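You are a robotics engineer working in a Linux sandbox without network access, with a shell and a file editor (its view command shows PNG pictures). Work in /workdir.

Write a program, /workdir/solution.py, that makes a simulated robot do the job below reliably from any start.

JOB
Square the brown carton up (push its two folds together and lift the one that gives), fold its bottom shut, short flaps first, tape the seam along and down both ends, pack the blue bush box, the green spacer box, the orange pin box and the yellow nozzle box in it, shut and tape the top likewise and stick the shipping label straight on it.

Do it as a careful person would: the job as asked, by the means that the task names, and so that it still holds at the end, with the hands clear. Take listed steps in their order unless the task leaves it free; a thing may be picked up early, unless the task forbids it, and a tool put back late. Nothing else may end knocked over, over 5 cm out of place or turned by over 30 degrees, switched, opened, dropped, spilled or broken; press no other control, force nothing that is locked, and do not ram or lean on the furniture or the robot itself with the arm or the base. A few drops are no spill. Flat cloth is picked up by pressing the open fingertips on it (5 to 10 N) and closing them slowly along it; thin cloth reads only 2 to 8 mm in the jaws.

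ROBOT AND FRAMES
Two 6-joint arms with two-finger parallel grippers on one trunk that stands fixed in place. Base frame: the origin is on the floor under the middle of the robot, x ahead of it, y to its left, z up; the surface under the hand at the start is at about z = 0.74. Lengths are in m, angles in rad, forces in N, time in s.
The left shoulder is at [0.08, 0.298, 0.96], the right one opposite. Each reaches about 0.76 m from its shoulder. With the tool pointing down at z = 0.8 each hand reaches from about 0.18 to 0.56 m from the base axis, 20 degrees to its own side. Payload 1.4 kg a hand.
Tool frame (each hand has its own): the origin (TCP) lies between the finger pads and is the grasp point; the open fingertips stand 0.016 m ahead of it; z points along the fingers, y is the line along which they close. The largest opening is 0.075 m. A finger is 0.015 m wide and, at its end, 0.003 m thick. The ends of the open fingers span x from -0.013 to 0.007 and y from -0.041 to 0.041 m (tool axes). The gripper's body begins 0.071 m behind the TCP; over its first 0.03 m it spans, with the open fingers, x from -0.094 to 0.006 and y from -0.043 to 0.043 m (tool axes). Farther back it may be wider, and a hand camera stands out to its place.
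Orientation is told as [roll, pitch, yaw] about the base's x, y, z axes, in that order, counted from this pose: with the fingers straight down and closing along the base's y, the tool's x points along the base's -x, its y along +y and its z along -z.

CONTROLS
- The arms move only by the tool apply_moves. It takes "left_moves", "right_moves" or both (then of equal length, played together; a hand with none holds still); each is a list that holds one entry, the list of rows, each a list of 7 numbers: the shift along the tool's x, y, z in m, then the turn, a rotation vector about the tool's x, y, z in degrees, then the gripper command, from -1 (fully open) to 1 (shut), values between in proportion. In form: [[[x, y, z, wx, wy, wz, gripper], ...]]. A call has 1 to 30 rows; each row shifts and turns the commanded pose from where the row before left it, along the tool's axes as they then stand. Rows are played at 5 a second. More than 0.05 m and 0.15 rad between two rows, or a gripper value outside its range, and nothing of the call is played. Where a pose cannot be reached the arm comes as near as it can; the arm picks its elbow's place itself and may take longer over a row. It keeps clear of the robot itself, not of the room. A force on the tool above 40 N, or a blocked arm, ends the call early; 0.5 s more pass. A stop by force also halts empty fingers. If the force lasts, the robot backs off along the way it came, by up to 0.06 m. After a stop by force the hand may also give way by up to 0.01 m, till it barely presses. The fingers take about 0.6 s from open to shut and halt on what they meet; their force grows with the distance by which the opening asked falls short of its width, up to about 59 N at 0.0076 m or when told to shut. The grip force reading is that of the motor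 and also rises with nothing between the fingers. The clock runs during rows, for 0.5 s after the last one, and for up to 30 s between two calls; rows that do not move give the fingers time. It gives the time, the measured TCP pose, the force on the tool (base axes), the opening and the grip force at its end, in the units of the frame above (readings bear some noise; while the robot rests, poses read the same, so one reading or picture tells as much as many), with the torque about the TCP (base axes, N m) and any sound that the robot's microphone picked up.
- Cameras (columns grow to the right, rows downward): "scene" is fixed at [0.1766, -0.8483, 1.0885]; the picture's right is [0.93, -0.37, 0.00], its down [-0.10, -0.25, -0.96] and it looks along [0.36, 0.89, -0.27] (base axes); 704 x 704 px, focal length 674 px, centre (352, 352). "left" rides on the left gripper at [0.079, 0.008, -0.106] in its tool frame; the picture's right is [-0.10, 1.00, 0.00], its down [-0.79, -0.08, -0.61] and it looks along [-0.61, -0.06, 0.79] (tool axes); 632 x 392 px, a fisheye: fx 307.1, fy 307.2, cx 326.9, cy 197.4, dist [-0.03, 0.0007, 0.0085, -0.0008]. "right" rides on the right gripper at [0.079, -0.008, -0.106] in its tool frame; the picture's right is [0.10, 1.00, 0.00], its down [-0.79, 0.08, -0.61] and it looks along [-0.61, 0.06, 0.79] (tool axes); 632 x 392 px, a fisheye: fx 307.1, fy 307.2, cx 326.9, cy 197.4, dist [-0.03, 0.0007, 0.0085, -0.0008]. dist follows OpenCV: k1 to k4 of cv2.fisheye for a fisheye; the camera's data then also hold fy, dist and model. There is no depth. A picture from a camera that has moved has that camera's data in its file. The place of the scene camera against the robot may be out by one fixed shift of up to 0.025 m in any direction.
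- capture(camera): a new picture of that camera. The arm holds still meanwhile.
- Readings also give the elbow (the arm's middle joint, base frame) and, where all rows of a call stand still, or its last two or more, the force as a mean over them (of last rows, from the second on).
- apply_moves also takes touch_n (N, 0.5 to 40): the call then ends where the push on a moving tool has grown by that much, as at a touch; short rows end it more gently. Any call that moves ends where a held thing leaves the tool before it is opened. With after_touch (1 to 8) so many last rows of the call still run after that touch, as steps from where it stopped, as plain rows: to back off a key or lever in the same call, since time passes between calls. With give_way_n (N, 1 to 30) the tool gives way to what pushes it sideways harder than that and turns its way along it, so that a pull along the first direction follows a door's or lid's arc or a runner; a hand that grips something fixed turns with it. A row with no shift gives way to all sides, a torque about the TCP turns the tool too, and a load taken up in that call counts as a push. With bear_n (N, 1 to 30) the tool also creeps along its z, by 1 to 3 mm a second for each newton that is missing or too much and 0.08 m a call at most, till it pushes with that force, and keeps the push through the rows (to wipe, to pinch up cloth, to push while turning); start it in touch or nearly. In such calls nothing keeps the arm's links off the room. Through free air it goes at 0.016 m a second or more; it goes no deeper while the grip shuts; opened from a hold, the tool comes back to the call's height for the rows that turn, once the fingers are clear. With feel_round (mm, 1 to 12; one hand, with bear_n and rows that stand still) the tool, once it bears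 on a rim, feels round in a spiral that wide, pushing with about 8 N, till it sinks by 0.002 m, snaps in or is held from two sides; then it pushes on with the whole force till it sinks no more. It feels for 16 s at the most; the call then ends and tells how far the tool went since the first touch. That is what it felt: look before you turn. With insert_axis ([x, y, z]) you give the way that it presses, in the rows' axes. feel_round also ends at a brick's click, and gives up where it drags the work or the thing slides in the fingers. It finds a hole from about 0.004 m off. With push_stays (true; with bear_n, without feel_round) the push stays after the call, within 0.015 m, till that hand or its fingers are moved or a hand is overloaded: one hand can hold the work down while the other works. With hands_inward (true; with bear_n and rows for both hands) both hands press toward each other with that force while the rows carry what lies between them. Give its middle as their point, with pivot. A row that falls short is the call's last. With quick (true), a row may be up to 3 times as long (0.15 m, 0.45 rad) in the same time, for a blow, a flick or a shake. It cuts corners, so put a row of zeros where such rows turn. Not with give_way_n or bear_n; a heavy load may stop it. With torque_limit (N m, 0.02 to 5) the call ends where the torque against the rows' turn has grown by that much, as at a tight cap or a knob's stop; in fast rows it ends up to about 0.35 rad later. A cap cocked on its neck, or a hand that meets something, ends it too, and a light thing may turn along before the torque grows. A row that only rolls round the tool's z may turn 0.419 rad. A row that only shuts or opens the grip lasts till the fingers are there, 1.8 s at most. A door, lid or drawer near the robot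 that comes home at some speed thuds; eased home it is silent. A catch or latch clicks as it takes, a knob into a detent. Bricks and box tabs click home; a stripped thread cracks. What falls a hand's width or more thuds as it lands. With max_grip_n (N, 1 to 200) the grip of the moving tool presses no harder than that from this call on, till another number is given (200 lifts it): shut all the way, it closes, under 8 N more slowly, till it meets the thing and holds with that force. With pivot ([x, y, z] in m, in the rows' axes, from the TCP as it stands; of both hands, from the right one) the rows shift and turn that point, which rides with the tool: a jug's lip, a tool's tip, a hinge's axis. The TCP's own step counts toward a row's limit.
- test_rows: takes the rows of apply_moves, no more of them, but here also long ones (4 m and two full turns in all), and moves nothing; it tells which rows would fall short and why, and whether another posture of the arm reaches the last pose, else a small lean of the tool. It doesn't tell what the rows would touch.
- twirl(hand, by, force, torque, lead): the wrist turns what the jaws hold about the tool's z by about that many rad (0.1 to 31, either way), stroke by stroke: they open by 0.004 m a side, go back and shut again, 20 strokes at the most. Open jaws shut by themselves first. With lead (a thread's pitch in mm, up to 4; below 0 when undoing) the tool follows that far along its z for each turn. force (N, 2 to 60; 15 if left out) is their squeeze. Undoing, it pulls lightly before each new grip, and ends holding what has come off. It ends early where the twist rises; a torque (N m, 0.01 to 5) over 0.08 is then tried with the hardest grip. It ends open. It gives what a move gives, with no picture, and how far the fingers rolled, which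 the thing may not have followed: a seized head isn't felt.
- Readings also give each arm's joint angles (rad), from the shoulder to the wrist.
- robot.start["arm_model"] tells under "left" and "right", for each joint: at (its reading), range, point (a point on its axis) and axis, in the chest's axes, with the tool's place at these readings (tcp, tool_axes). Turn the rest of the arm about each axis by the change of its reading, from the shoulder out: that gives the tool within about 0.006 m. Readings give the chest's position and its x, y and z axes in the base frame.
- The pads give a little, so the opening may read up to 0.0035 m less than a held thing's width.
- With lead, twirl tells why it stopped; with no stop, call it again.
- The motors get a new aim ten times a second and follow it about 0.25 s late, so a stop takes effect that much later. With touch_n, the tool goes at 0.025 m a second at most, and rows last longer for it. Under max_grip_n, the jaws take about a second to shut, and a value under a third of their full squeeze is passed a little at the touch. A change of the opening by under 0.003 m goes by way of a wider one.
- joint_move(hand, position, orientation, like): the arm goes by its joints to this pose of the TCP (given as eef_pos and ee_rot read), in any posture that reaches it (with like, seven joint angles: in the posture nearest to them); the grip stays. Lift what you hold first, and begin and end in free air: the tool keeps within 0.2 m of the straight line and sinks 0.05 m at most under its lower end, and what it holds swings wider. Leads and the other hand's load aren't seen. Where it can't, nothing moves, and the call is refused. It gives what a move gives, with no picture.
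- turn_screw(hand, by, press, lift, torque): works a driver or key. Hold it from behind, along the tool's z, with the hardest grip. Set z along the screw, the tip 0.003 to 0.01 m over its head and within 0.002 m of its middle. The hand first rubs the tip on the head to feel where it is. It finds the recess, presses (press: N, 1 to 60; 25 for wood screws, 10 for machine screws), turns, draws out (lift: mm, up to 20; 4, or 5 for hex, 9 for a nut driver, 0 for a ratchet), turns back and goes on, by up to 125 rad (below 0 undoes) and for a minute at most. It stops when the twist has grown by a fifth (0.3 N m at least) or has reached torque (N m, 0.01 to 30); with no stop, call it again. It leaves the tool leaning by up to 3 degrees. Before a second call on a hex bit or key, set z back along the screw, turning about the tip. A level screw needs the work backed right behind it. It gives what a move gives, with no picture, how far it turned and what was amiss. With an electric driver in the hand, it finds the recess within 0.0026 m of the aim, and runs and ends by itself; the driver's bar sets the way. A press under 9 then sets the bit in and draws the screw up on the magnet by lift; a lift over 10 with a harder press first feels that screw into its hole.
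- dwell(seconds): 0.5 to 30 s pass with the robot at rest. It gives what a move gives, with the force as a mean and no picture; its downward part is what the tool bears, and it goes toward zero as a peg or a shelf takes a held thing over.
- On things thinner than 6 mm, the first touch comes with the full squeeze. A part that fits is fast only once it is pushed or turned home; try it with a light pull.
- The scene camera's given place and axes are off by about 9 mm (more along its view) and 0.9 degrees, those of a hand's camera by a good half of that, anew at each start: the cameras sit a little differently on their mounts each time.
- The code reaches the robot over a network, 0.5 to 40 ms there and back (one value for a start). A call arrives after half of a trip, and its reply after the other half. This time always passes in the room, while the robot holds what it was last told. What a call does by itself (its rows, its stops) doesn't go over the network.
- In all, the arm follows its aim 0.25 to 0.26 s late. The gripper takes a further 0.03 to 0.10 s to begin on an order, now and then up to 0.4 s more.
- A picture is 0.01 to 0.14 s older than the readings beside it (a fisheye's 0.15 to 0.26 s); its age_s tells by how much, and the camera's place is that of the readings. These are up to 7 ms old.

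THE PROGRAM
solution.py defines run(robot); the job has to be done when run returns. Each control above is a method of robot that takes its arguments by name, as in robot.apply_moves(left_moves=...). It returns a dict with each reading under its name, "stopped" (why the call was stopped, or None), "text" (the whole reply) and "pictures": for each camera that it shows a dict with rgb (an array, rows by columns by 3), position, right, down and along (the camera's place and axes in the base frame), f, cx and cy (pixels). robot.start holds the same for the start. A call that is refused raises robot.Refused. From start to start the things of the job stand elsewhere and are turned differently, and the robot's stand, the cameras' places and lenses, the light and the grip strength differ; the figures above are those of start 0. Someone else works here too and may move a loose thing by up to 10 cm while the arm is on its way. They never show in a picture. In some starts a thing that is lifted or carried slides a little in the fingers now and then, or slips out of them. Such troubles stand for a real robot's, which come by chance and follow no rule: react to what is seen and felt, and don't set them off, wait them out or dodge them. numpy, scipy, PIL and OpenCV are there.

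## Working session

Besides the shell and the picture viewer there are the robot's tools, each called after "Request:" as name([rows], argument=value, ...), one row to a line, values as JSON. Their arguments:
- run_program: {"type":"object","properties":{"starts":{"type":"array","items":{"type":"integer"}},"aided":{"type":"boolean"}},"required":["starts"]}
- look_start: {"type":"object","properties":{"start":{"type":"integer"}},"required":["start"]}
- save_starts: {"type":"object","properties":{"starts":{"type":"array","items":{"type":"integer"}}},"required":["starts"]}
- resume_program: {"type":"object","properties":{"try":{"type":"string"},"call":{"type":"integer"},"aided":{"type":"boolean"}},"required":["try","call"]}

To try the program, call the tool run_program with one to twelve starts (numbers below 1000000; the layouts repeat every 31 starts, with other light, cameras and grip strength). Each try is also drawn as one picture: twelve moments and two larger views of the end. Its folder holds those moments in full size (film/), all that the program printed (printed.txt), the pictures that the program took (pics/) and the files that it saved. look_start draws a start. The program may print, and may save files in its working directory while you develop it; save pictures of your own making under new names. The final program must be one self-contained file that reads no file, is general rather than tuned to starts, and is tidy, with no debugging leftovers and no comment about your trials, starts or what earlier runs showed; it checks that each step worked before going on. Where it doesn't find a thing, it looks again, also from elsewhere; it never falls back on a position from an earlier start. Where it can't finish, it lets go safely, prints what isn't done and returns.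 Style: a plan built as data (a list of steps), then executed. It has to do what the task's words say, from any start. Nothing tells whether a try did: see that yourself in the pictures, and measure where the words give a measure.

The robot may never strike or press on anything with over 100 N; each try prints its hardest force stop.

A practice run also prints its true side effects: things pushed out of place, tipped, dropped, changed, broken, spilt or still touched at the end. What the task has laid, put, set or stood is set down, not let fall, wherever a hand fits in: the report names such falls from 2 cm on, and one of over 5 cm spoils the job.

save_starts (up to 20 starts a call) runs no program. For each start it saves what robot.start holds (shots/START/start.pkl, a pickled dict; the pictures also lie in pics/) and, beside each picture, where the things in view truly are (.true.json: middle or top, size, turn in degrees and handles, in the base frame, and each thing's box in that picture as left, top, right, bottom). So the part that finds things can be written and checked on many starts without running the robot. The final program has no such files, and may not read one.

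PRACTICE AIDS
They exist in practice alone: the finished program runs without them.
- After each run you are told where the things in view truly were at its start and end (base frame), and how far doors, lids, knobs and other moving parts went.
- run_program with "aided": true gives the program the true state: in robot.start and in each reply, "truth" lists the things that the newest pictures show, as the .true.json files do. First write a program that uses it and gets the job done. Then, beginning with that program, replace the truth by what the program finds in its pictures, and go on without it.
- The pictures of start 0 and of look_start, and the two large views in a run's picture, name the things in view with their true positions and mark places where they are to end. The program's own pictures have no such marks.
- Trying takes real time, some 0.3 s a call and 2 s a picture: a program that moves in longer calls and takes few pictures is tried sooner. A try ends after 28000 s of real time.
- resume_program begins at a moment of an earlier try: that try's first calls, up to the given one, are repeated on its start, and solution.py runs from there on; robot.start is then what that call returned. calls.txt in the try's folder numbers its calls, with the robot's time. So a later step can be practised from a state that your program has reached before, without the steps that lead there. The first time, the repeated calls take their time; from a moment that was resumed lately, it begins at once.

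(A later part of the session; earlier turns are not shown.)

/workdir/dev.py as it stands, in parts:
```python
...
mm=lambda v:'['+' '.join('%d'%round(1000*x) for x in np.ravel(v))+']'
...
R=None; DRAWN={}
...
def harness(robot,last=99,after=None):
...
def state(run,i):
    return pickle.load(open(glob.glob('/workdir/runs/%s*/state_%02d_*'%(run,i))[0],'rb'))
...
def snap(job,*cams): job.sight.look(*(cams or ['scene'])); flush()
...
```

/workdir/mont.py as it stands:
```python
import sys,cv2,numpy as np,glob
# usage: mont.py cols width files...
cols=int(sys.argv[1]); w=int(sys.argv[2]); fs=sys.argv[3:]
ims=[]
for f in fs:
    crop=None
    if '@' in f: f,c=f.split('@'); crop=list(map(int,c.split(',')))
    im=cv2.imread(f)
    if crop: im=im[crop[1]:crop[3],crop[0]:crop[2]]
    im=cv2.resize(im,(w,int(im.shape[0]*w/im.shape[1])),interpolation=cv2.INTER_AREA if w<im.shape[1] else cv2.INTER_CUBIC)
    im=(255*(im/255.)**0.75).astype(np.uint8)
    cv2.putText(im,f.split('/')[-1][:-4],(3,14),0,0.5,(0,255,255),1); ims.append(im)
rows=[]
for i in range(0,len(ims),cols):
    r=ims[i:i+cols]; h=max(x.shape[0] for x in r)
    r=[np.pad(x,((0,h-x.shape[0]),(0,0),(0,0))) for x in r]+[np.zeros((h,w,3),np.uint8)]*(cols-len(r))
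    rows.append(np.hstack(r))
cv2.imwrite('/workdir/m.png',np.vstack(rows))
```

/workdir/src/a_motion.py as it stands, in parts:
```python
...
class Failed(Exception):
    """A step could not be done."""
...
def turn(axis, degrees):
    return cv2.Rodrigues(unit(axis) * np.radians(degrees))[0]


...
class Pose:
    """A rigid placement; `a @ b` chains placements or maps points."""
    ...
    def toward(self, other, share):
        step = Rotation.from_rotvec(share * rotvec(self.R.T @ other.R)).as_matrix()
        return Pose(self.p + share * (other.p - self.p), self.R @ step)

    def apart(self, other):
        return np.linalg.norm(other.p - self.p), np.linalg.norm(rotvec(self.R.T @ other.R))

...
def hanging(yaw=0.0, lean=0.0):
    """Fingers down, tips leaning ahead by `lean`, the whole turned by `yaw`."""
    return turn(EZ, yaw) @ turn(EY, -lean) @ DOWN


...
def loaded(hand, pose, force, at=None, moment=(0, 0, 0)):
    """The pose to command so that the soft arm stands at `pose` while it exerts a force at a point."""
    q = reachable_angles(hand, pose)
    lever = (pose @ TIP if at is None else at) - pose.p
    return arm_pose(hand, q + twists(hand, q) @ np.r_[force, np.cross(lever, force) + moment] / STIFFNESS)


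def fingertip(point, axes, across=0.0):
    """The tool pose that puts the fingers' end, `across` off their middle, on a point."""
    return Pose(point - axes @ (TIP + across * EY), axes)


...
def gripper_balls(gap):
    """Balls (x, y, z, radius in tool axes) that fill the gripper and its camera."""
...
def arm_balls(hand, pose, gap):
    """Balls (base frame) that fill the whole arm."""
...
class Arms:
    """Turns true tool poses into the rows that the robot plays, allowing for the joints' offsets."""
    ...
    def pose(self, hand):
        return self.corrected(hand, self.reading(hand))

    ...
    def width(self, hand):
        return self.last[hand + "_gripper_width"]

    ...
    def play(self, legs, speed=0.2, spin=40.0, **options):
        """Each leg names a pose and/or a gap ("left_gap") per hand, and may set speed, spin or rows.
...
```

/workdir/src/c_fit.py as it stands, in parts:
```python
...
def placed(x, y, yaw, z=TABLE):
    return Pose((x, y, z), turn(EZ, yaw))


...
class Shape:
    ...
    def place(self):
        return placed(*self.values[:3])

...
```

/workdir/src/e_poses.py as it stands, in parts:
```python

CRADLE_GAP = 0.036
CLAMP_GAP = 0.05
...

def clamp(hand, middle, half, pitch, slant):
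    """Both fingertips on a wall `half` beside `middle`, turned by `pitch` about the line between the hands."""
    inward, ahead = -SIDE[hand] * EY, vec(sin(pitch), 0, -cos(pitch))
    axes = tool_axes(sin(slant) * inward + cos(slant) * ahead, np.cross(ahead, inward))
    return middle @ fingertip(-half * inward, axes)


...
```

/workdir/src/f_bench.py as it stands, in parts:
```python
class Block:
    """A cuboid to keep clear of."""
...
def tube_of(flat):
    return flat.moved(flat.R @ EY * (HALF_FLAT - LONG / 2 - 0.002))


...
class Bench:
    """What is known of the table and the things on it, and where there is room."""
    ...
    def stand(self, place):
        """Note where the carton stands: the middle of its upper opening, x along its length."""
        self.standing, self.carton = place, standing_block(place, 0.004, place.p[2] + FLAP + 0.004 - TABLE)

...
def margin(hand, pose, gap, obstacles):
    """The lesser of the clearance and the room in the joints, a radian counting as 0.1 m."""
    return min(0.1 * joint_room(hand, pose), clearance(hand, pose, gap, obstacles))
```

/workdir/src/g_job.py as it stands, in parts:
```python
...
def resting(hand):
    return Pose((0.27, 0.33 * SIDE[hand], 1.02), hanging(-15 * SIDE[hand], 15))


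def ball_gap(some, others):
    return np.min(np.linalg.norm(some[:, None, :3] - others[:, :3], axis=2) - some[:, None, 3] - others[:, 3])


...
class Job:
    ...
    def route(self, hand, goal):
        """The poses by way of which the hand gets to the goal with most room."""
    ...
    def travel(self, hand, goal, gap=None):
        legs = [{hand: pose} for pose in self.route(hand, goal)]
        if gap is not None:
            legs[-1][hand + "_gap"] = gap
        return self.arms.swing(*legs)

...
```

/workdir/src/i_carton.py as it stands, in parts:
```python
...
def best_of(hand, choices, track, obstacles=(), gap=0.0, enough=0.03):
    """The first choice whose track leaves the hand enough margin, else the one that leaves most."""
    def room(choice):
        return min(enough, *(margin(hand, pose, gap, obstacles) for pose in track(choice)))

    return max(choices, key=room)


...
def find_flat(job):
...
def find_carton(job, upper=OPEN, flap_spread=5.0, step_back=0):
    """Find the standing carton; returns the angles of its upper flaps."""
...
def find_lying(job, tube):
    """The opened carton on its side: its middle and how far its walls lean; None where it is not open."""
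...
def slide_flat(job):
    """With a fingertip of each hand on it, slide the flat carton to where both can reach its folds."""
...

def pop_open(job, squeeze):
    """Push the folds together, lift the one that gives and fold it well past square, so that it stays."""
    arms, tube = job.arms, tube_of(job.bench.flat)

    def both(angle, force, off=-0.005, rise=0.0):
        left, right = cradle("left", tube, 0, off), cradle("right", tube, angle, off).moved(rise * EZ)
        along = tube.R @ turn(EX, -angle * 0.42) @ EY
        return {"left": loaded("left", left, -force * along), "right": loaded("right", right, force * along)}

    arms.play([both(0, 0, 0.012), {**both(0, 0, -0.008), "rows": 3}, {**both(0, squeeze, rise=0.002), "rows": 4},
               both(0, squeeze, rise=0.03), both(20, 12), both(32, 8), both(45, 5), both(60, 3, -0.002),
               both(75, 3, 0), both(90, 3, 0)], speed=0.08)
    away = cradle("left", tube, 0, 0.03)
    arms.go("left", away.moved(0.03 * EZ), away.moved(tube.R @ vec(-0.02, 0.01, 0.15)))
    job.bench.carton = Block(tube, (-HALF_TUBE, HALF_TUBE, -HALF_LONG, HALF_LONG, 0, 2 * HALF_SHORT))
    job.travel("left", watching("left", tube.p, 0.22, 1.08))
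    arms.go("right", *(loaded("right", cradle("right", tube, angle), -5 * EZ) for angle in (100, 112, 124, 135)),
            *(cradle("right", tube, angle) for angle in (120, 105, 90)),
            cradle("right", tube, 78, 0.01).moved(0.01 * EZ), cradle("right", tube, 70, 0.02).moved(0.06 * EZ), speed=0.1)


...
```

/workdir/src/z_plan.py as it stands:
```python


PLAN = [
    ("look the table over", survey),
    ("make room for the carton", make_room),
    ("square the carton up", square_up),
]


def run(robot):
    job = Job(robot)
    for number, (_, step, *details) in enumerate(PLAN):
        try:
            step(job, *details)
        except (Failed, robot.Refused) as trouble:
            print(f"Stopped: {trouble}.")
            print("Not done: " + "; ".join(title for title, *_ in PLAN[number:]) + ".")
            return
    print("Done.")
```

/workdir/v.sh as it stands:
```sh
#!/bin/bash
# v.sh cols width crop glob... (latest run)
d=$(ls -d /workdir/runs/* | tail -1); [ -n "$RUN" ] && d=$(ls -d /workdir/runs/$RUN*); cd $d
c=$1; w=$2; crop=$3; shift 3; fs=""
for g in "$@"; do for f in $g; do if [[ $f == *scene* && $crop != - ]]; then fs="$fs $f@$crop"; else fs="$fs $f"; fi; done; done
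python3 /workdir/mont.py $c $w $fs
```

Request:
resume_program(try="046_start1", call=55, aided=true)

```text
start 1: the program ran to its end; ended at 149 s after 71 calls; force stops 0; side effects: none; picture: runs/048_start1/film.png
truly, at the start (base frame, m): brown carton middle [0.4, -0.095, 0.742], turned -90.0 degrees; blue bush box middle [0.31, 0.274, 0.759], turned 6.0 degrees; brown carton inside top [0.355, -0.095, 0.828], turned -90.0 degrees; green spacer box middle [0.295, 0.195, 0.757], turned -87.0 degrees; orange pin box middle [0.35, 0.132, 0.755], turned 84.0 degrees; yellow nozzle box middle [0.468, 0.174, 0.758], turned -122.0 degrees; shipping label middle [0.57, 0.155, 0.815], turned -90.0 degrees; brown carton left bottom flap middle [0.31, -0.06, 0.749], turned to 0.0 degrees (shut 90.0, open 0.0); brown carton front bottom flap middle [0.306, -0.095, 0.742], turned to 0.0 degrees (shut 90.0, open 0.0); brown carton left wall middle [0.4, -0.06, 0.749], turned to 2.0 degrees (shut 90.0, open 0.0); brown carton back bottom flap middle [0.306, -0.265, 0.752], turned to 0.0 degrees (shut 90.0, open 0.0); brown carton back wall middle [0.4, -0.265, 0.752], turned to 178.0 degrees (shut 90.0, open 0.0); brown carton left top flap middle [0.49, -0.06, 0.749], turned to 0.0 degrees (shut 90.0, open 0.0); brown carton front top flap middle [0.494, -0.095, 0.742], turned to 0.0 degrees (shut 90.0, open 0.0); brown carton right bottom flap middle [0.31, -0.3, 0.745], turned to -0.0 degrees (shut 90.0, open 0.0); notes bin middle [0.47, 0.365, 0.802], turned -90.0 degrees
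truly, at the end (base frame, m): brown carton middle [0.404, -0.079, 0.742], turned -101.0 degrees; blue bush box middle [0.31, 0.273, 0.759], turned 12.0 degrees; brown carton inside top [0.36, -0.071, 0.828], turned -101.0 degrees; green spacer box middle [0.263, 0.431, 0.757], turned -90.0 degrees; orange pin box middle [0.35, 0.132, 0.755], turned 84.0 degrees; yellow nozzle box middle [0.468, 0.174, 0.758], turned -122.0 degrees; shipping label middle [0.57, 0.155, 0.815], turned -90.0 degrees; brown carton left wall middle [0.411, -0.045, 0.749], turned to 2.0 degrees (shut 90.0, open 0.0); brown carton right wall middle [0.363, -0.281, 0.745], turned to 2.0 degrees (shut 90.0, open 0.0); brown carton left bottom flap middle [0.323, -0.027, 0.749], turned to 0.0 degrees (shut 90.0, open 0.0); brown carton back wall middle [0.37, -0.246, 0.752], turned to 178.0 degrees (shut 90.0, open 0.0); brown carton left top flap middle [0.499, -0.063, 0.749], turned to 0.0 degrees (shut 90.0, open 0.0); brown carton right bottom flap middle [0.275, -0.262, 0.745], turned to 0.1 degrees (shut 90.0, open 0.0); brown carton right top flap middle [0.451, -0.298, 0.745], turned to -0.0 degrees (shut 90.0, open 0.0); brown carton back bottom flap middle [0.278, -0.227, 0.752], turned to -0.0 degrees (shut 90.0, open 0.0); brown carton front bottom flap middle [0.312, -0.061, 0.742], turned to 0.2 degrees (shut 90.0, open 0.0)
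truly, parts that move: brown carton left bottom flap turns from 90 (shut) to 0 (open) degrees: 0 at the start, 0 to 0 on the way, 0 at the end; brown carton front bottom flap turns from 90 (shut) to 0 (open) degrees: 0 at the start, 0 to 0.2 on the way, 0.2 at the end; brown carton left wall turns from 90 (shut) to 0 (open) degrees: 2 at the start, 2 to 5.6 on the way, 2 at the end; brown carton back bottom flap turns from 90 (shut) to 0 (open) degrees: 0 at the start, 0 to 0 on the way, -0 at the end; brown carton back wall turns from 90 (shut) to 0 (open) degrees: 178 at the start, 174.4 to 178 on the way, 178 at the end; brown carton left top flap turns from 90 (shut) to 0 (open) degrees: 0 at the start, 0 to 0 on the way, 0 at the end; brown carton front top flap turns from 90 (shut) to 0 (open) degrees: 0 at the start, 0 to 0 on the way, 0 at the end; brown carton right bottom flap turns from 90 (shut) to 0 (open) degrees: -0 at the start, -0 to 0.1 on the way, 0.1 at the end
from 046_start1/state_02_55_84.3.pk 0.0008
17 16 Fz [8 10] (7 2.0) (8 3.7) (11 5.1) c[400 -84 742] t0 in[356
13 12 Fz [9 13] (8 2.0) (8 3.2) (12 5.2) c[400 -82 742] t0 in[356
21 20 Fz [7 8] (7 2.0) (9 2.0) (11 5.5) c[401 -82 742] t0 in[357
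17 16 Fz [7 10] (7 2.0) (8 3.6) (11 5.2) c[401 -81 742] t0 in[358
21 12 Fz [5 8] (8 2.0) (8 2.0) (11 5.2) c[402 -80 742] t0 in[358
13 20 Fz [8 8] (8 2.0) (8 2.2) (11 5.6) c[402 -81 742] t0 in[358
25 24 Fz [5 5] (7 2.0) (9 2.0) (11 5.0) c[404 -81 742] t0 in[360
17 16 Fz [9 8] (7 2.0) (8 4.2) c[404 -80 742] t0 in[360
```

```bash
cd /workdir; python3 - <<'EOF'
p='/workdir/src/e_poses.py'; s=open(p).read()
a=s.index("CRADLE_GAP = "); b=s.index("def clamp(")
s=s[:a]+'''CRADLE_GAP = 0.014
CLAMP_GAP = 0.05


def cradle_gap(hand, angle):
    return CRADLE_GAP if angle < 30 else {"left": 0.002, "right": 0.032}[hand]


def cradle(hand, tube, angle=0.0, off=0.0, up=0.0):
    """The slightly open fingers round a fold of the lying carton, whose end walls stand at `angle`.

    With the inner finger resting on the flat carton, the outer one's tip is level with the fold's hinge,
    where a push opens it best. `tube` is the middle of the wall on the table."""
    if hand == "left":
        tilt = np.interp(angle, (0, 4, 22, 45), (18, 26, 40, 32))
        tip = vec(0, LONG / 2 + 0.006 * (angle >= 30), 0.003)
    else:
        tilt, depth = np.interp(angle, (0, 4, 30), (17, 25, 35)), np.interp(angle, (22, 45, 90), (0, 0.009, 0.015))
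        slope, beyond = max(angle, 90 - tilt), np.interp(angle, (22, 45), (0, BOARD))
        fold = vec(0, -LONG / 2, BOARD) + turn(EX, -max(angle, 2)) @ vec(0, -SHORT, -beyond)
        tip = fold + vec(0, depth * cos(slope) / sin(slope), -depth)
    axes = turn(EX, -SIDE[hand] * tilt) @ hanging(0, 3 + 14 * sin(min(angle, 90)) * (hand == "right"))
    return tube @ fingertip(tip + vec(0, SIDE[hand] * off, up), axes, SIDE[hand] * cradle_gap(hand, angle) / 2)


'''+s[b:]
open(p,'w').write(s)
p='/workdir/src/i_carton.py'; s=open(p).read()
a=s.index("def pop_open(")
s=s[:a]+'''def squeezing(tube, angle, force, off=-0.004, up=0.0, **pace):
    """The leg in which both hands push the folds together with the walls at `angle`."""
    along = tube.R @ turn(EX, -0.42 * angle) @ EY
    leg = {h: loaded(h, cradle(h, tube, angle, off, up), -SIDE[h] * force * along) for h in HANDS}
    return {**leg, **{h + "_gap": cradle_gap(h, angle) for h in HANDS}, **pace}


def pop_open(job, force):
    """Push the folds together and lift the one that gives; where it does not, lay the carton down again."""
    arms = job.arms
    leg = partial(squeezing, tube_of(job.bench.flat))
    stopped = arms.play([leg(0, 0, 0.007, -0.004), leg(0, 0, up=-0.004, rows=3), leg(0, 6, up=-0.003, rows=2),
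                         leg(4, 11, rows=2), leg(7, force, rows=3), leg(14, force - 4), leg(22, 9), leg(32, 6, -0.002),
                         leg(43, 4, 0), leg(55, 3, 0)], speed=0.08)
    span = np.linalg.norm(arms.pose("left") @ TIP - arms.pose("right") @ (TIP - arms.width("right") / 2 * EY))
    print("span", span)
    if not stopped and span < 0.385:
        return True
    arms.play([leg(32, 0, 0.004), leg(14, 0, 0), leg(0, 0, 0.004, 0.003), leg(0, 0, 0.01, 0.06)], speed=0.08)
    return False


def fold_past_square(job):
    """Fold the opened carton well past square, so that it springs back no further than that."""
    arms, tube = job.arms, tube_of(job.bench.flat)
    legs = [squeezing(tube, angle, 3, 0) for angle in (68, 80, 92)]
    legs += [{"right": loaded("right", cradle("right", tube, 100), -5 * EZ)},
             {"left": cradle("left", tube, 90, 0.02, 0.02)}, {"left": cradle("left", tube, 90, 0.04, 0.14)}]
    arms.play(legs, speed=0.1)
    job.bench.carton = Block(tube, (-HALF_TUBE, HALF_TUBE, -HALF_LONG, 0.15, 0, 2 * HALF_SHORT))
    job.travel("left", resting("left"))
    arms.go("right", *(loaded("right", cradle("right", tube, angle), -5 * EZ) for angle in (112, 124, 135)),
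            *(cradle("right", tube, angle) for angle in (120, 105, 90)),
            cradle("right", tube, 78, 0.008, 0.01), cradle("right", tube, 70, 0.02, 0.06), speed=0.1)


def square_up(job):
    bench = job.bench
    for force in (18, 20, 23, 26):
        slide_flat(job)
        for h in HANDS:
            job.travel(h, cradle(h, tube_of(bench.flat), 0, 0.007, 0.05), CRADLE_GAP)
        planned = bench.flat
        find_flat(job)
        if planned.apart(bench.flat)[0] < 0.02 and pop_open(job, force):
            fold_past_square(job)
            bench.lying = find_lying(job, tube_of(bench.flat))
            if bench.lying:
                bench.flat = None
                return
        find_flat(job)
    raise Failed("the carton does not open")


def tip_over(job, start, end, half, heights, pitch=70):
    """Clamp the carton between the hands at `start`, roll it a quarter turn away and set it down at `end`.

    `heights` tells how high the hands have to be as it turns, in equal steps."""
    arms, obstacles = job.arms, job.bench.obstacles("carton")
    shares = np.linspace(0, 1, len(heights))
    way = [(start, 0)] + [(Pose((*start.toward(end, s).p[:2], z), start.toward(end, s).R), 90 * s)
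                          for s, z in zip(shares, heights)] + [(end, 90)]

    def track(hand, style):
        ends = [clamp(hand, place, half + 0.025, style[0] - rolled, style[1]) for place, rolled in (way[0], way[-1])]
        return ends[:1] + [clamp(hand, place, half - 0.002, style[0] - rolled, style[1]) for place, rolled in way] + ends[1:]

    styles = list(product(pitch + vec(0, 10, -10, 20, -20), (60, 52, 68, 45)))
    tracks = {h: track(h, best_of(h, styles, partial(track, h), obstacles, CLAMP_GAP, 0.015)) for h in HANDS}
    print("tip", [round(min(margin(h, p, CLAMP_GAP, obstacles) for p in tracks[h]), 3) for h in HANDS])
    for h in HANDS:
        job.travel(h, tracks[h][0], CLAMP_GAP)
    held = [{h: loaded(h, tracks[h][i + 1], -6 * SIDE[h] * place.R[:, 1]) for h in HANDS} for i, (place, _) in enumerate(way)]
    free = [{h: tracks[h][i] for h in HANDS} for i in (1, -2, -1)]
    arms.play(free[:1] + [{**held[0], "rows": 3}] + held[1:-1] + [{**held[-1], "speed": 0.04}] + free[1:], speed=0.1, spin=25)


def stand_bottom_up(job):
    bench = job.bench
    middle, shear = bench.lying
    start = middle @ Pose((0, -0.02 * sin(shear), 0.02))
    end = placed(bench.work.p[0] + 0.03, (middle.p[1] + bench.work.p[1]) / 2, -12, TABLE + HALF_TUBE)
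    tip_over(job, start, end, HALF_LONG, (0.87, 0.9, 0.925, 0.93, 0.93, 0.92, 0.9))
    bench.stand(placed(*(end @ vec(-0.02, 0, 0))[:2], end.yaw - 90, TABLE + HALF_TUBE + HINGE))
    find_carton(job, step_back=1)
'''
open(p,'w').write(s)
p='/workdir/src/z_plan.py'; s=open(p).read()
s=s.replace("""square_up),
""","""square_up),
    ("stand it bottom up", stand_bottom_up),
""")
open(p,'w').write(s)
EOF
cat > solution.py <<'EOF'
import sys; sys.path.insert(0,'/workdir')
from dev import *
def run(robot): harness(robot)
EOF
cp solution.py h.py
```

```text
(no output)
```

Request:
resume_program(try="046_start1", call=55, aided=true)

```text
start 1: the program ran to its end; ended at 138 s after 21 calls; force stops 0; side effects: none; picture: runs/049_start1/film.png
truly, at the start (base frame, m): brown carton middle [0.4, -0.095, 0.742], turned -90.0 degrees; blue bush box middle [0.31, 0.274, 0.759], turned 6.0 degrees; brown carton inside top [0.355, -0.095, 0.828], turned -90.0 degrees; green spacer box middle [0.295, 0.195, 0.757], turned -87.0 degrees; orange pin box middle [0.35, 0.132, 0.755], turned 84.0 degrees; yellow nozzle box middle [0.468, 0.174, 0.758], turned -122.0 degrees; shipping label middle [0.57, 0.155, 0.815], turned -90.0 degrees; brown carton left bottom flap middle [0.31, -0.06, 0.749], turned to 0.0 degrees (shut 90.0, open 0.0); brown carton front bottom flap middle [0.306, -0.095, 0.742], turned to 0.0 degrees (shut 90.0, open 0.0); brown carton left wall middle [0.4, -0.06, 0.749], turned to 2.0 degrees (shut 90.0, open 0.0); brown carton back bottom flap middle [0.306, -0.265, 0.752], turned to 0.0 degrees (shut 90.0, open 0.0); brown carton back wall middle [0.4, -0.265, 0.752], turned to 178.0 degrees (shut 90.0, open 0.0);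 brown carton left top flap middle [0.49, -0.06, 0.749], turned to 0.0 degrees (shut 90.0, open 0.0); brown carton front top flap middle [0.494, -0.095, 0.742], turned to 0.0 degrees (shut 90.0, open 0.0); brown carton right bottom flap middle [0.31, -0.3, 0.745], turned to -0.0 degrees (shut 90.0, open 0.0); notes bin middle [0.47, 0.365, 0.802], turned -90.0 degrees
truly, at the end (base frame, m): brown carton middle [0.402, -0.028, 0.742], turned -94.0 degrees; blue bush box middle [0.31, 0.273, 0.759], turned 12.0 degrees; brown carton inside top [0.358, -0.025, 0.828], turned -94.0 degrees; green spacer box middle [0.263, 0.431, 0.757], turned -90.0 degrees; orange pin box middle [0.35, 0.132, 0.755], turned 84.0 degrees; yellow nozzle box middle [0.468, 0.174, 0.758], turned -122.0 degrees; shipping label middle [0.57, 0.155, 0.815], turned -90.0 degrees; brown carton left top flap middle [0.496, 0.024, 0.801], turned to 1.1 degrees (shut 90.0, open 0.0); brown carton left wall middle [0.406, 0.03, 0.802], turned to 41.8 degrees (shut 90.0, open 0.0); brown carton right wall middle [0.391, -0.212, 0.799], turned to 41.8 degrees (shut 90.0, open 0.0); brown carton back wall middle [0.395, -0.154, 0.859], turned to 138.2 degrees (shut 90.0, open 0.0); brown carton right top flap middle [0.481, -0.218, 0.799], turned to -0.0 degrees (shut 90.0, open 0.0); brown carton right bottom flap middle [0.301, -0.207, 0.799], turned to 0.1 degrees (shut 90.0, open 0.0); brown carton front top flap middle [0.496, -0.034, 0.742], turned to 0.9 degrees (shut 90.0, open 0.0); brown carton back top flap middle [0.488, -0.16, 0.859], turned to 0.1 degrees (shut 90.0, open 0.0); brown carton left bottom flap middle [0.316, 0.035, 0.802], turned to -0.0 degrees (shut 90.0, open 0.0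)
truly, parts that move: brown carton left bottom flap turns from 90 (shut) to 0 (open) degrees: 0 at the start, 0 to 0 on the way, -0 at the end; brown carton front bottom flap turns from 90 (shut) to 0 (open) degrees: 0 at the start, 0 to 0.3 on the way, 0.3 at the end; brown carton left wall turns from 90 (shut) to 0 (open) degrees: 2 at the start, 2 to 101.7 on the way, 41.8 at the end; brown carton back bottom flap turns from 90 (shut) to 0 (open) degrees: 0 at the start, 0 to 0 on the way, 0 at the end; brown carton back wall turns from 90 (shut) to 0 (open) degrees: 178 at the start, 78.3 to 178 on the way, 138.2 at the end; brown carton left top flap turns from 90 (shut) to 0 (open) degrees: 0 at the start, 0 to 1.2 on the way, 1.1 at the end; brown carton front top flap turns from 90 (shut) to 0 (open) degrees: 0 at the start, 0 to 1 on the way, 0.9 at the end; brown carton right bottom flap turns from 90 (shut) to 0 (open) degrees: -0 at the start, -0 to 0.1 on the way, 0.1 at the end
from 046_start1/state_02_55_84.3.pk 0.0008
span 0.3710366811369564
ok 2 square_up #70 t111 c[396 -112 742] t0 rw=68
tip [np.float64(0.019), np.float64(0.024)]
Traceback (most recent call last):
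  File "/workdir/dev.py", line 88, in harness
    title,step,*a=PLAN[i]; R.log.write('== %d %s\n'%(i,title)); step(job,*a); flush()
                                                                ~~~~^^^^^^^^
  File "/workdir/src/i_carton.py", line 183, in stand_bottom_up
    find_carton(job, step_back=1)
    ~~~~~~~~~~~^^^^^^^^^^^^^^^^^^
  File "/workdir/src/i_carton.py", line 50, in find_carton
    lower, height = (SHUT, HINGE + 0.0055) if bench.bottom_down else (OPEN, HALF_TUBE)
                                              ^^^^^^^^^^^^^^^^^
AttributeError: 'Bench' object has no attribute 'bottom_down'
```

```bash
cd /workdir; grep -v "look_round:20" runs/049_start1/log.txt | cut -c1-190; RUN=049 ./v.sh 3 520 100,200,600,600 'o06[7-9]*.png' ; cp m.png m1.png; ls runs/049_start1/film
```

```text
== 2 square the carton up
#56 t85 square_up:140>travel:77 |l [420 37 811] F[-4 2 1] w14.1 c[399 -84 742] t0 in[355 -75 828] y-101.0 rw=2
#57 t86 square_up:140>travel:77 |r [340 -374 816] F[1 -1 0] w14.1 c[399 -84 742] t0 in[355 -75 828] y-101.0 rw=2
   fit card [380 -168] [-11.0] a0.83 n281
#61 t93 square_up:143>pop_open:110 |l [421 47 764] F[-2 8 6] w1.1 |r [356 -301 886] F[-1 -10 7] w32.2 c[402 -76 742] t0 in[358 -68 828] y-100.0 rw=46
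#62 t96 square_up:144>fold_past_square:127 |l [430 86 897] F[2 -1 -2] w1.3 |r [385 -161 931] F[1 2 12] w30.9 c[402 -78 742] t0 in[358 -70 828] y-100.0 rw=101
#63 t99 fold_past_square:129>travel:77 |l [274 324 1017] F[2 0 2] w1.3 c[402 -78 742] t0 in[358 -70 828] y-100.0 rw=102
#64 t104 square_up:144>fold_past_square:130 |r [357 -272 971] F[1 0 0] w31.7 c[396 -112 742] t0 in[353 -104 828] y-101.0 rw=70
#65 t107 look_round:19>travel:77 |l [205 129 1077] F[0 1 -2] w1.3 c[396 -112 742] t0 in[353 -104 828] y-101.0 rw=68
#66 t109 look_round:19>travel:77 |r [246 -181 1082] F[-1 -1 -3] w31.7 c[396 -112 742] t0 in[353 -104 828] y-101.0 rw=68
   fit card [391 -144] [-11.0, 22.0, -1.0, -0.0, 1.0, -0.0, -1.0, -0.0, -1.0, -0.0] a0.92 n498
#70 t111 run:3 c[396 -112 742] t0 rw=68
== 3 stand it bottom up
#71 t118 tip_over:170>travel:77 |l [402 22 877] F[-2 0 2] w50.2 c[396 -112 742] t0 
#72 t119 tip_over:170>travel:77 |l [404 14 856] F[-1 2 2] w50.2 c[396 -112 742] t0 
#73 t126 tip_over:170>travel:77 |r [333 -324 1015] F[-1 1 1] w49.8 c[396 -112 742] t0 rw=68
#74 t129 tip_over:170>travel:77 |r [355 -308 848] F[-1 1 3] w49.8 c[396 -112 742] t0 rw=68
#75 t136 stand_bottom_up:181>tip_over:173 |l [451 -3 915] F[-4 1 0] w50.2 |r [398 -257 912] F[-3 1 2] w49.6 c[404 -58 742] t0 rw=58
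#76 t138 stand_bottom_up:181>tip_over:173 |l [459 28 887] F[5 0 -2] w50.2 |r [390 -287 881] F[-3 1 1] w49.8 c[402 -28 742] t0 in[358 -25 828] y-94.0 rw=42
00_83s.png
01_86s.png
02_93s.png
03_93s.png
04_99s.png
05_107s.png
06_109s.png
07_118s.png
08_126s.png
09_126s.png
10_136s.png
11_138s.png
```

View /workdir/m.png

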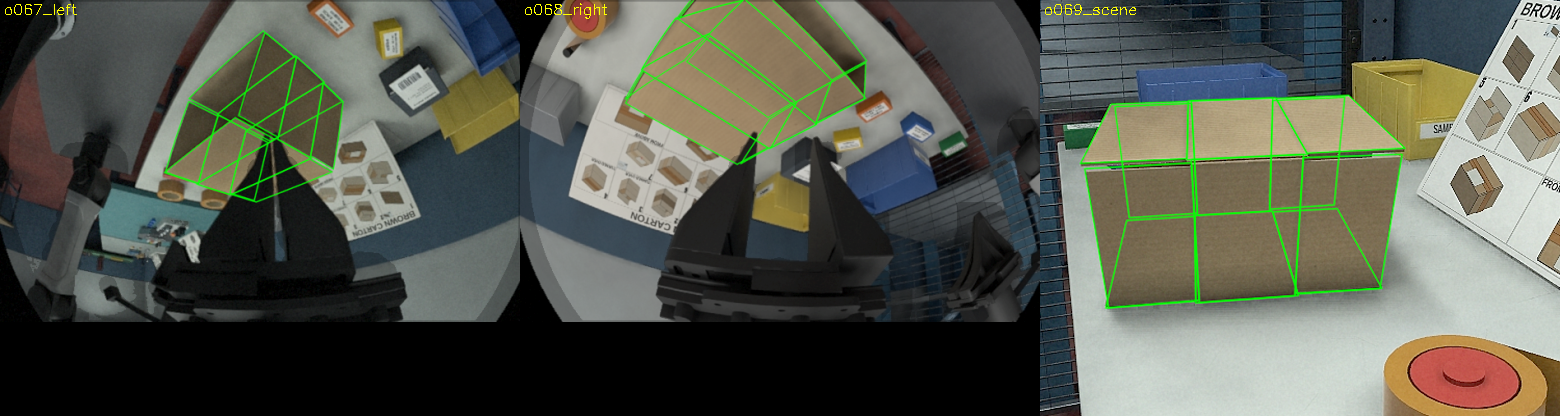

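```bash
cd /workdir/runs/049_start1/film; python3 /workdir/mont.py 3 520 02* 04* 08* 09* 10* 11*
```

```text
(no output)
```

View /workdir/m.png

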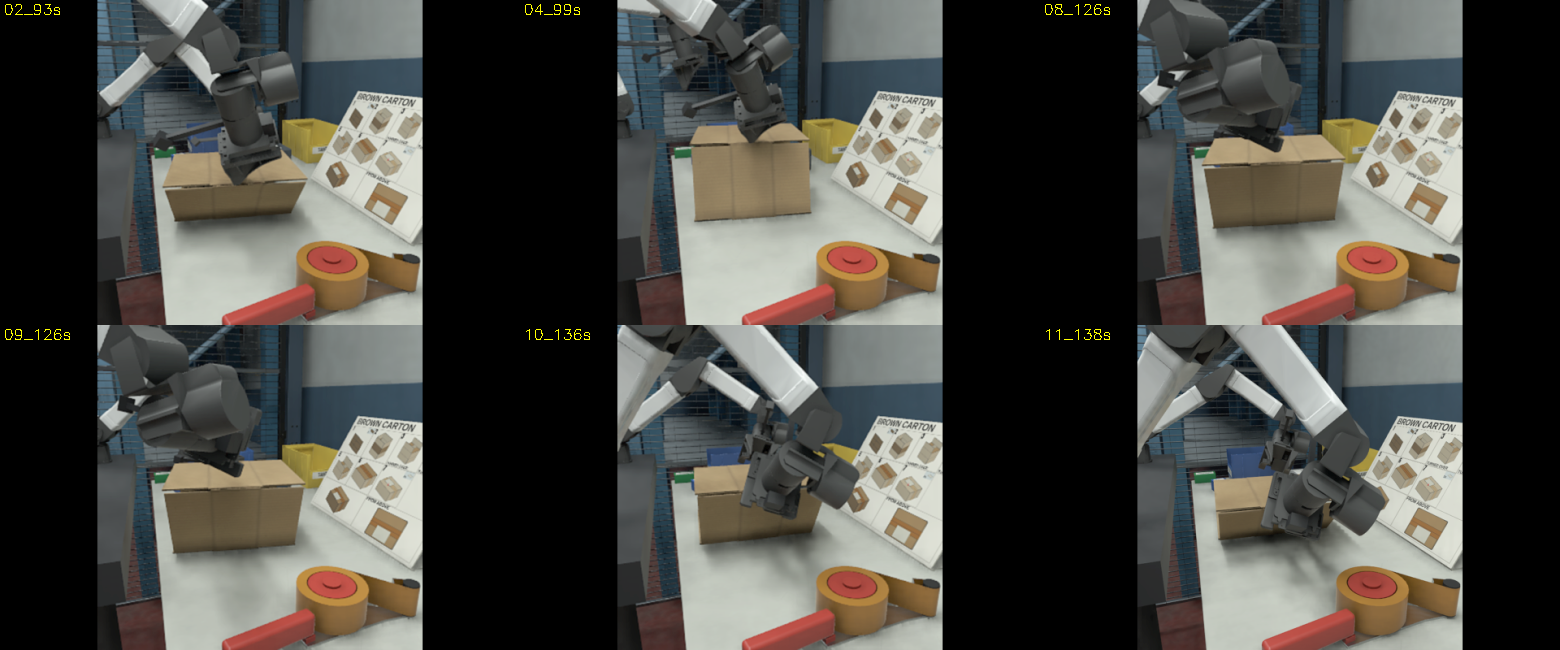

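```bash
cd /workdir; cat >> dev.py <<'EOF'
FINE={}
_play=Arms.play
def play(self,legs,**k):
    names=[f.name for f in traceback.extract_stack()]
    hit=[n for n in names if n in FINE]
    if not hit or 'swing' in names: return _play(self,legs,**k)
    for leg in legs:
        r=_play(self,[leg],**k)
        if FINE[hit[-1]]: snap(R.job,*FINE[hit[-1]].split())
        if r: return r
Arms.play=play
_begin=begin
def begin(robot):
    job,i=_begin(robot)
    for k,v in vars(Bench()).items(): vars(job.bench).setdefault(k,v)
    return job,i
EOF
cat > lg.sh <<'EOF'
#!/bin/bash
# lg.sh [from] [to] : compact log of latest run (RUN= prefix)
d=$(ls -d /workdir/runs/* | tail -1); [ -n "$RUN" ] && d=$(ls -d /workdir/runs/$RUN*|head -1)
awk -v a=${1:-0} -v b=${2:-9999} '/^#/{n=substr($1,2)+0} n>=a && n<=b' $d/log.txt | grep -v " left$\| right$\| scene$" | grep -v "${SKIP:-XXXX}" | sed -E 's/ t[0-9]+ [a-z_]+:[0-9]+>/ /; s/\.0([], ])/\1/g; s/, / /g' | cut -c1-${W:-170}
EOF
chmod +x lg.sh
cat > solution.py <<'EOF'
import sys; sys.path.insert(0,'/workdir')
from dev import *
FINE.update(tip_over='scene',fold_past_square='')
def run(robot): harness(robot)
EOF
sed -i 's/for angle in (112, 124, 135)),/for angle in (112, 124, 135, 135, 135)),/' src/i_carton.py
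```

```text
(no output)
```

Request:
resume_program(try="046_start1", call=55, aided=true)

```text
start 1: the program ran to its end; ended at 149 s after 43 calls; force stops 0; side effects: none; picture: runs/050_start1/film.png
truly, at the start (base frame, m): brown carton middle [0.4, -0.095, 0.742], turned -90.0 degrees; blue bush box middle [0.31, 0.274, 0.759], turned 6.0 degrees; brown carton inside top [0.355, -0.095, 0.828], turned -90.0 degrees; green spacer box middle [0.295, 0.195, 0.757], turned -87.0 degrees; orange pin box middle [0.35, 0.132, 0.755], turned 84.0 degrees; yellow nozzle box middle [0.468, 0.174, 0.758], turned -122.0 degrees; shipping label middle [0.57, 0.155, 0.815], turned -90.0 degrees; brown carton left bottom flap middle [0.31, -0.06, 0.749], turned to 0.0 degrees (shut 90.0, open 0.0); brown carton front bottom flap middle [0.306, -0.095, 0.742], turned to 0.0 degrees (shut 90.0, open 0.0); brown carton left wall middle [0.4, -0.06, 0.749], turned to 2.0 degrees (shut 90.0, open 0.0); brown carton back bottom flap middle [0.306, -0.265, 0.752], turned to 0.0 degrees (shut 90.0, open 0.0); brown carton back wall middle [0.4, -0.265, 0.752], turned to 178.0 degrees (shut 90.0, open 0.0); brown carton left top flap middle [0.49, -0.06, 0.749], turned to 0.0 degrees (shut 90.0, open 0.0); brown carton front top flap middle [0.494, -0.095, 0.742], turned to 0.0 degrees (shut 90.0, open 0.0); brown carton right bottom flap middle [0.31, -0.3, 0.745], turned to -0.0 degrees (shut 90.0, open 0.0); notes bin middle [0.47, 0.365, 0.802], turned -90.0 degrees
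truly, at the end (base frame, m): brown carton middle [0.399, -0.115, 0.742], turned -101.0 degrees; blue bush box middle [0.31, 0.273, 0.759], turned 12.0 degrees; green spacer box middle [0.263, 0.431, 0.757], turned -90.0 degrees; orange pin box middle [0.35, 0.132, 0.755], turned 84.0 degrees; yellow nozzle box middle [0.468, 0.174, 0.758], turned -122.0 degrees; shipping label middle [0.57, 0.155, 0.815], turned -90.0 degrees; brown carton back bottom flap middle [0.303, -0.121, 0.914], turned to 0.0 degrees (shut 90.0, open 0.0); brown carton back wall middle [0.395, -0.139, 0.914], turned to 98.3 degrees (shut 90.0, open 0.0); brown carton right bottom flap middle [0.286, -0.23, 0.827], turned to 0.1 degrees (shut 90.0, open 0.0); brown carton back top flap middle [0.487, -0.156, 0.914], turned to 0.0 degrees (shut 90.0, open 0.0); brown carton right wall middle [0.374, -0.246, 0.828], turned to 81.7 degrees (shut 90.0, open 0.0); brown carton left bottom flap middle [0.331, 0.01, 0.828], turned to 0.0 degrees (shut 90.0, open 0.0); brown carton right top flap middle [0.463, -0.263, 0.827], turned to -0.0 degrees (shut 90.0, open 0.0); brown carton left wall middle [0.42, -0.007, 0.828], turned to 81.7 degrees (shut 90.0, open 0.0); brown carton front bottom flap middle [0.307, -0.097, 0.742], turned to 0.5 degrees (shut 90.0, open 0.0)
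truly, parts that move: brown carton left bottom flap turns from 90 (shut) to 0 (open) degrees: 0 at the start, 0 to 0 on the way, 0 at the end; brown carton front bottom flap turns from 90 (shut) to 0 (open) degrees: 0 at the start, 0 to 0.5 on the way, 0.5 at the end; brown carton left wall turns from 90 (shut) to 0 (open) degrees: 2 at the start, 2 to 135 on the way, 81.7 at the end; brown carton back bottom flap turns from 90 (shut) to 0 (open) degrees: 0 at the start, 0 to 0 on the way, 0 at the end; brown carton back wall turns from 90 (shut) to 0 (open) degrees: 178 at the start, 45 to 178 on the way, 98.3 at the end; brown carton left top flap turns from 90 (shut) to 0 (open) degrees: 0 at the start, 0 to 7.2 on the way, 1.3 at the end; brown carton front top flap turns from 90 (shut) to 0 (open) degrees: 0 at the start, 0 to 0.1 on the way, 0.1 at the end; brown carton right bottom flap turns from 90 (shut) to 0 (open) degrees: -0 at the start, -0 to 0.1 on the way, 0.1 at the end
from 046_start1/state_02_55_84.3.pk 0.0008
span 0.371061027768322
ok 2 square_up #84 t118 c[399 -115 742] t0 rw=82
tip [np.float64(0.019), np.float64(0.018)]
  NOTE #86 t130 tip_over:170>travel:77 right hand out of reach, approached as far as the arm can: row 14 (row 14: the arm would meet the robot's body; short by 0.002 m a
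  NOTE #87 t131 stand_bottom_up:181>tip_over:173 right hand out of reach, approached as far as the arm can: row 1 (row 1: the arm would meet the robot's body; short by 0.017 m and
FAILED 3 #98 the carton does not stand where it should
```

```bash
cd /workdir; SKIP=travel ./lg.sh 61 125 | head -40
```

```text
#61 pop_open:110 |l [421 46 765] F[2 7 7] w1.3 |r [356 -302 886] F[-3 -12 7] w32.3 c[402 -77 742] t0 in[358 -69 828] y-100 rw=46
#62 fold_past_square:127 |l [421 47 765] F[2 8 8] w1.3 |r [361 -273 905] F[-6 -16 23] w32.2 c[402 -77 742] t0 in[359 -69 828] y-100 rw=57
#63 fold_past_square:127 |l [421 49 764] F[2 6 6] w1 |r [372 -217 931] F[-2 -4 18] w31 c[402 -76 742] t0 in[359 -69 828] y-100 rw=81
#64 fold_past_square:127 |l [421 50 763] F[0 5 3] w1.1 |r [380 -180 934] F[0 -1 10] w31.4 c[402 -77 742] t0 in[358 -70 828] y-100 rw=95
#65 fold_past_square:127 |r [386 -162 930] F[-2 -4 16] w31 c[402 -81 742] t0 in[358 -73 829] y-101 ltf=7 rw=102
#66 fold_past_square:127 |l [423 62 781] F[-1 -4 0] w1.4 c[401 -81 745] t2 in[357 -76 832] y-100 ltf=3 rw=104
#67 fold_past_square:127 |l [430 86 897] F[-2 1 -2] w1.4 c[402 -81 742] t0 in[358 -73 828] y-100 rw=103
#69 fold_past_square:130 |r [391 -129 920] F[0 1 9] w31 c[402 -81 742] t0 in[358 -73 828] y-100 rw=115
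#70 fold_past_square:130 |r [390 -112 892] F[0 0 3] w31.7 c[393 -113 742] t0 in[349 -104 828] y-101 rw=133
#71 fold_past_square:130 |r [402 -86 886] F[-2 -6 20] w31 c[407 -92 742] t0 in[363 -83 828] y-101 rw=135
#72 fold_past_square:130 |r [402 -86 886] F[-3 -6 20] w31 c[407 -92 742] t0 in[363 -83 828] y-101 rw=135
#73 fold_past_square:130 |r [402 -86 886] F[-2 -6 19] w31 c[407 -92 742] t0 in[363 -83 828] y-101 rw=135
#74 fold_past_square:130 |r [389 -120 900] F[0 2 -1] w31.7 c[399 -115 742] t0 in[356 -106 828] y-101 rw=130
#75 fold_past_square:130 |r [384 -153 919] F[1 2 3] w31.7 c[399 -115 742] t0 in[356 -106 828] y-101 rw=117
#76 fold_past_square:130 |r [378 -190 930] F[-2 2 6] w31.4 c[399 -115 742] t0 in[356 -106 828] y-101 rw=104
#77 fold_past_square:130 |r [370 -234 935] F[0 1 5] w31.5 c[399 -115 742] t0 in[356 -106 828] y-101 rw=88
#78 fold_past_square:130 |r [357 -272 971] F[-4 1 -1] w31.8 c[399 -115 742] t0 in[356 -106 828] y-101 rw=82
   fit card [395 -126] [-11 8 -1 -0 0 -0 -2 -1 0 0] a0.90 n520
#84 t118 run:4 c[399 -115 742] t0 rw=82
== 3 stand it bottom up
#87 tip_over:173 |l [409 34 856] F[-1 1 1] w50.4 |r [212 -270 1005] F[0 -1 1] w49.8 c[399 -115 742] t0 right hand out of reach approached as far as the arm can: row 1 (ro
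   fit card [370 -115] [-97 5 0 3 0 -0 0 -3 0 0] a0.16 n471
   fit card [405 -119] [-66 5 3 -3 -1 7 1 -1 1 1] a0.18 n489
   fit card [391 -128] [-122 -19 -0 0 -0 3 -2 1 1 -1] a0.24 n516
   fit card [450 -135] [-104 -5 -3 0 -0 1 -1 0 2 3] a0.21 n467
   fit card [394 -113] [-88 7 3 0 3 -0 -0 -3 -3 0] a0.12 n486
   fit card [359 -106] [-105 -9 3 0 -2 1 0 1 -1 -0] a0.27 n449
   fit card [354 -117] [-103 0 3 0 0 -7 -0 1 2 0] a0.27 n496
   fit card [352 -120] [-102 1 2 0 0 -1 -0 1 3 0] a0.28 n482
   fit card [438 -132] [-98 1 3 0 0 -0 -1 0 2 3] a0.21 n481
   fit card [458 -136] [-108 -8 -2 1 -1 1 -1 0 1 3] a0.20 n474
   fit card [419 -91] [-66 6 5 0 -4 1 -1 -0 1 1] a0.14 n500
   fit card [358 -103] [-104 -11 -7 0 0 1 -0 1 -0 -0] a0.27 n465
   fit card [352 -116] [-105 -2 -1 0 -7 25 -0 1 2 0] a0.22 n492
   fit card [343 -161] [-100 11 0 1 3 -3 0 1 1 0] a0.22 n492
   fit card [459 -167] [-117 3 -0 -2 1 0 -0 -0 2 3] a0.19 n524
   fit card [378 -113] [-91 8 1 0 -3 -7 -0 0 -2 -1] a0.13 n449
   fit card [406 -124] [-76 8 -4 -0 0 -2 -1 -1 0 1] a0.15 n498
   fit card [392 -121] [-122 -19 0 -1 5 3 -1 1 -3 -0] a0.28 n445
   fit card [440 -129] [-99 1 -2 2 -1 6 -1 0 0 2] a0.23 n431
```

```bash
cd /workdir; python3 - <<'EOF'
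from dev import *
import re
print(open('runs/050_start1/calls.txt').read().split('\n')[86][:300])
job,*_=state('050',3); B=job.bench
middle,shear=B.lying; start=middle@Pose((0,0,.02))
for st in ((70,60),(80,60),(60,60),(70,52)):
  goal=clamp('right',start,HALF_LONG+.025,*st); job.arms.sent['left']=clamp('left',start,.15,70,60)
  print([mm(p.p) for p in job.route('right',goal)])
  for p in job.route('right',goal):
    b=arm_balls('right',p,.05); g=b[:len(gripper_balls(.05))]
    print('  ',round(ball_gap(g,b[-7:]),3),round(ball_gap(g,b[-15:-7]),3),(g[:,0]-g[:,3]).min().round(3),g[g[:,0].argmin()])
EOF
```

```text
87 130.9 s apply_moves
['[219 -288 1013]', '[358 -284 851]']
   -0.023 0.005 0.069 [ 0.086 -0.294  1.079  0.017]
   0.097 0.005 0.203 [ 0.22  -0.316  0.898  0.017]
['[219 -288 1012]', '[357 -284 850]']
   -0.029 0.005 0.063 [ 0.08  -0.29   1.063  0.017]
   0.103 0.005 0.197 [ 0.214 -0.314  0.874  0.017]
['[220 -289 1014]', '[358 -284 852]']
   -0.015 0.005 0.079 [ 0.096 -0.298  1.094  0.017]
   0.095 0.005 0.214 [ 0.231 -0.318  0.921  0.017]
['[218 -289 1013]', '[356 -282 852]']
   -0.025 0.005 0.066 [ 0.083 -0.285  1.075  0.017]
   0.093 0.005 0.2 [ 0.217 -0.294  0.901  0.017]
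```

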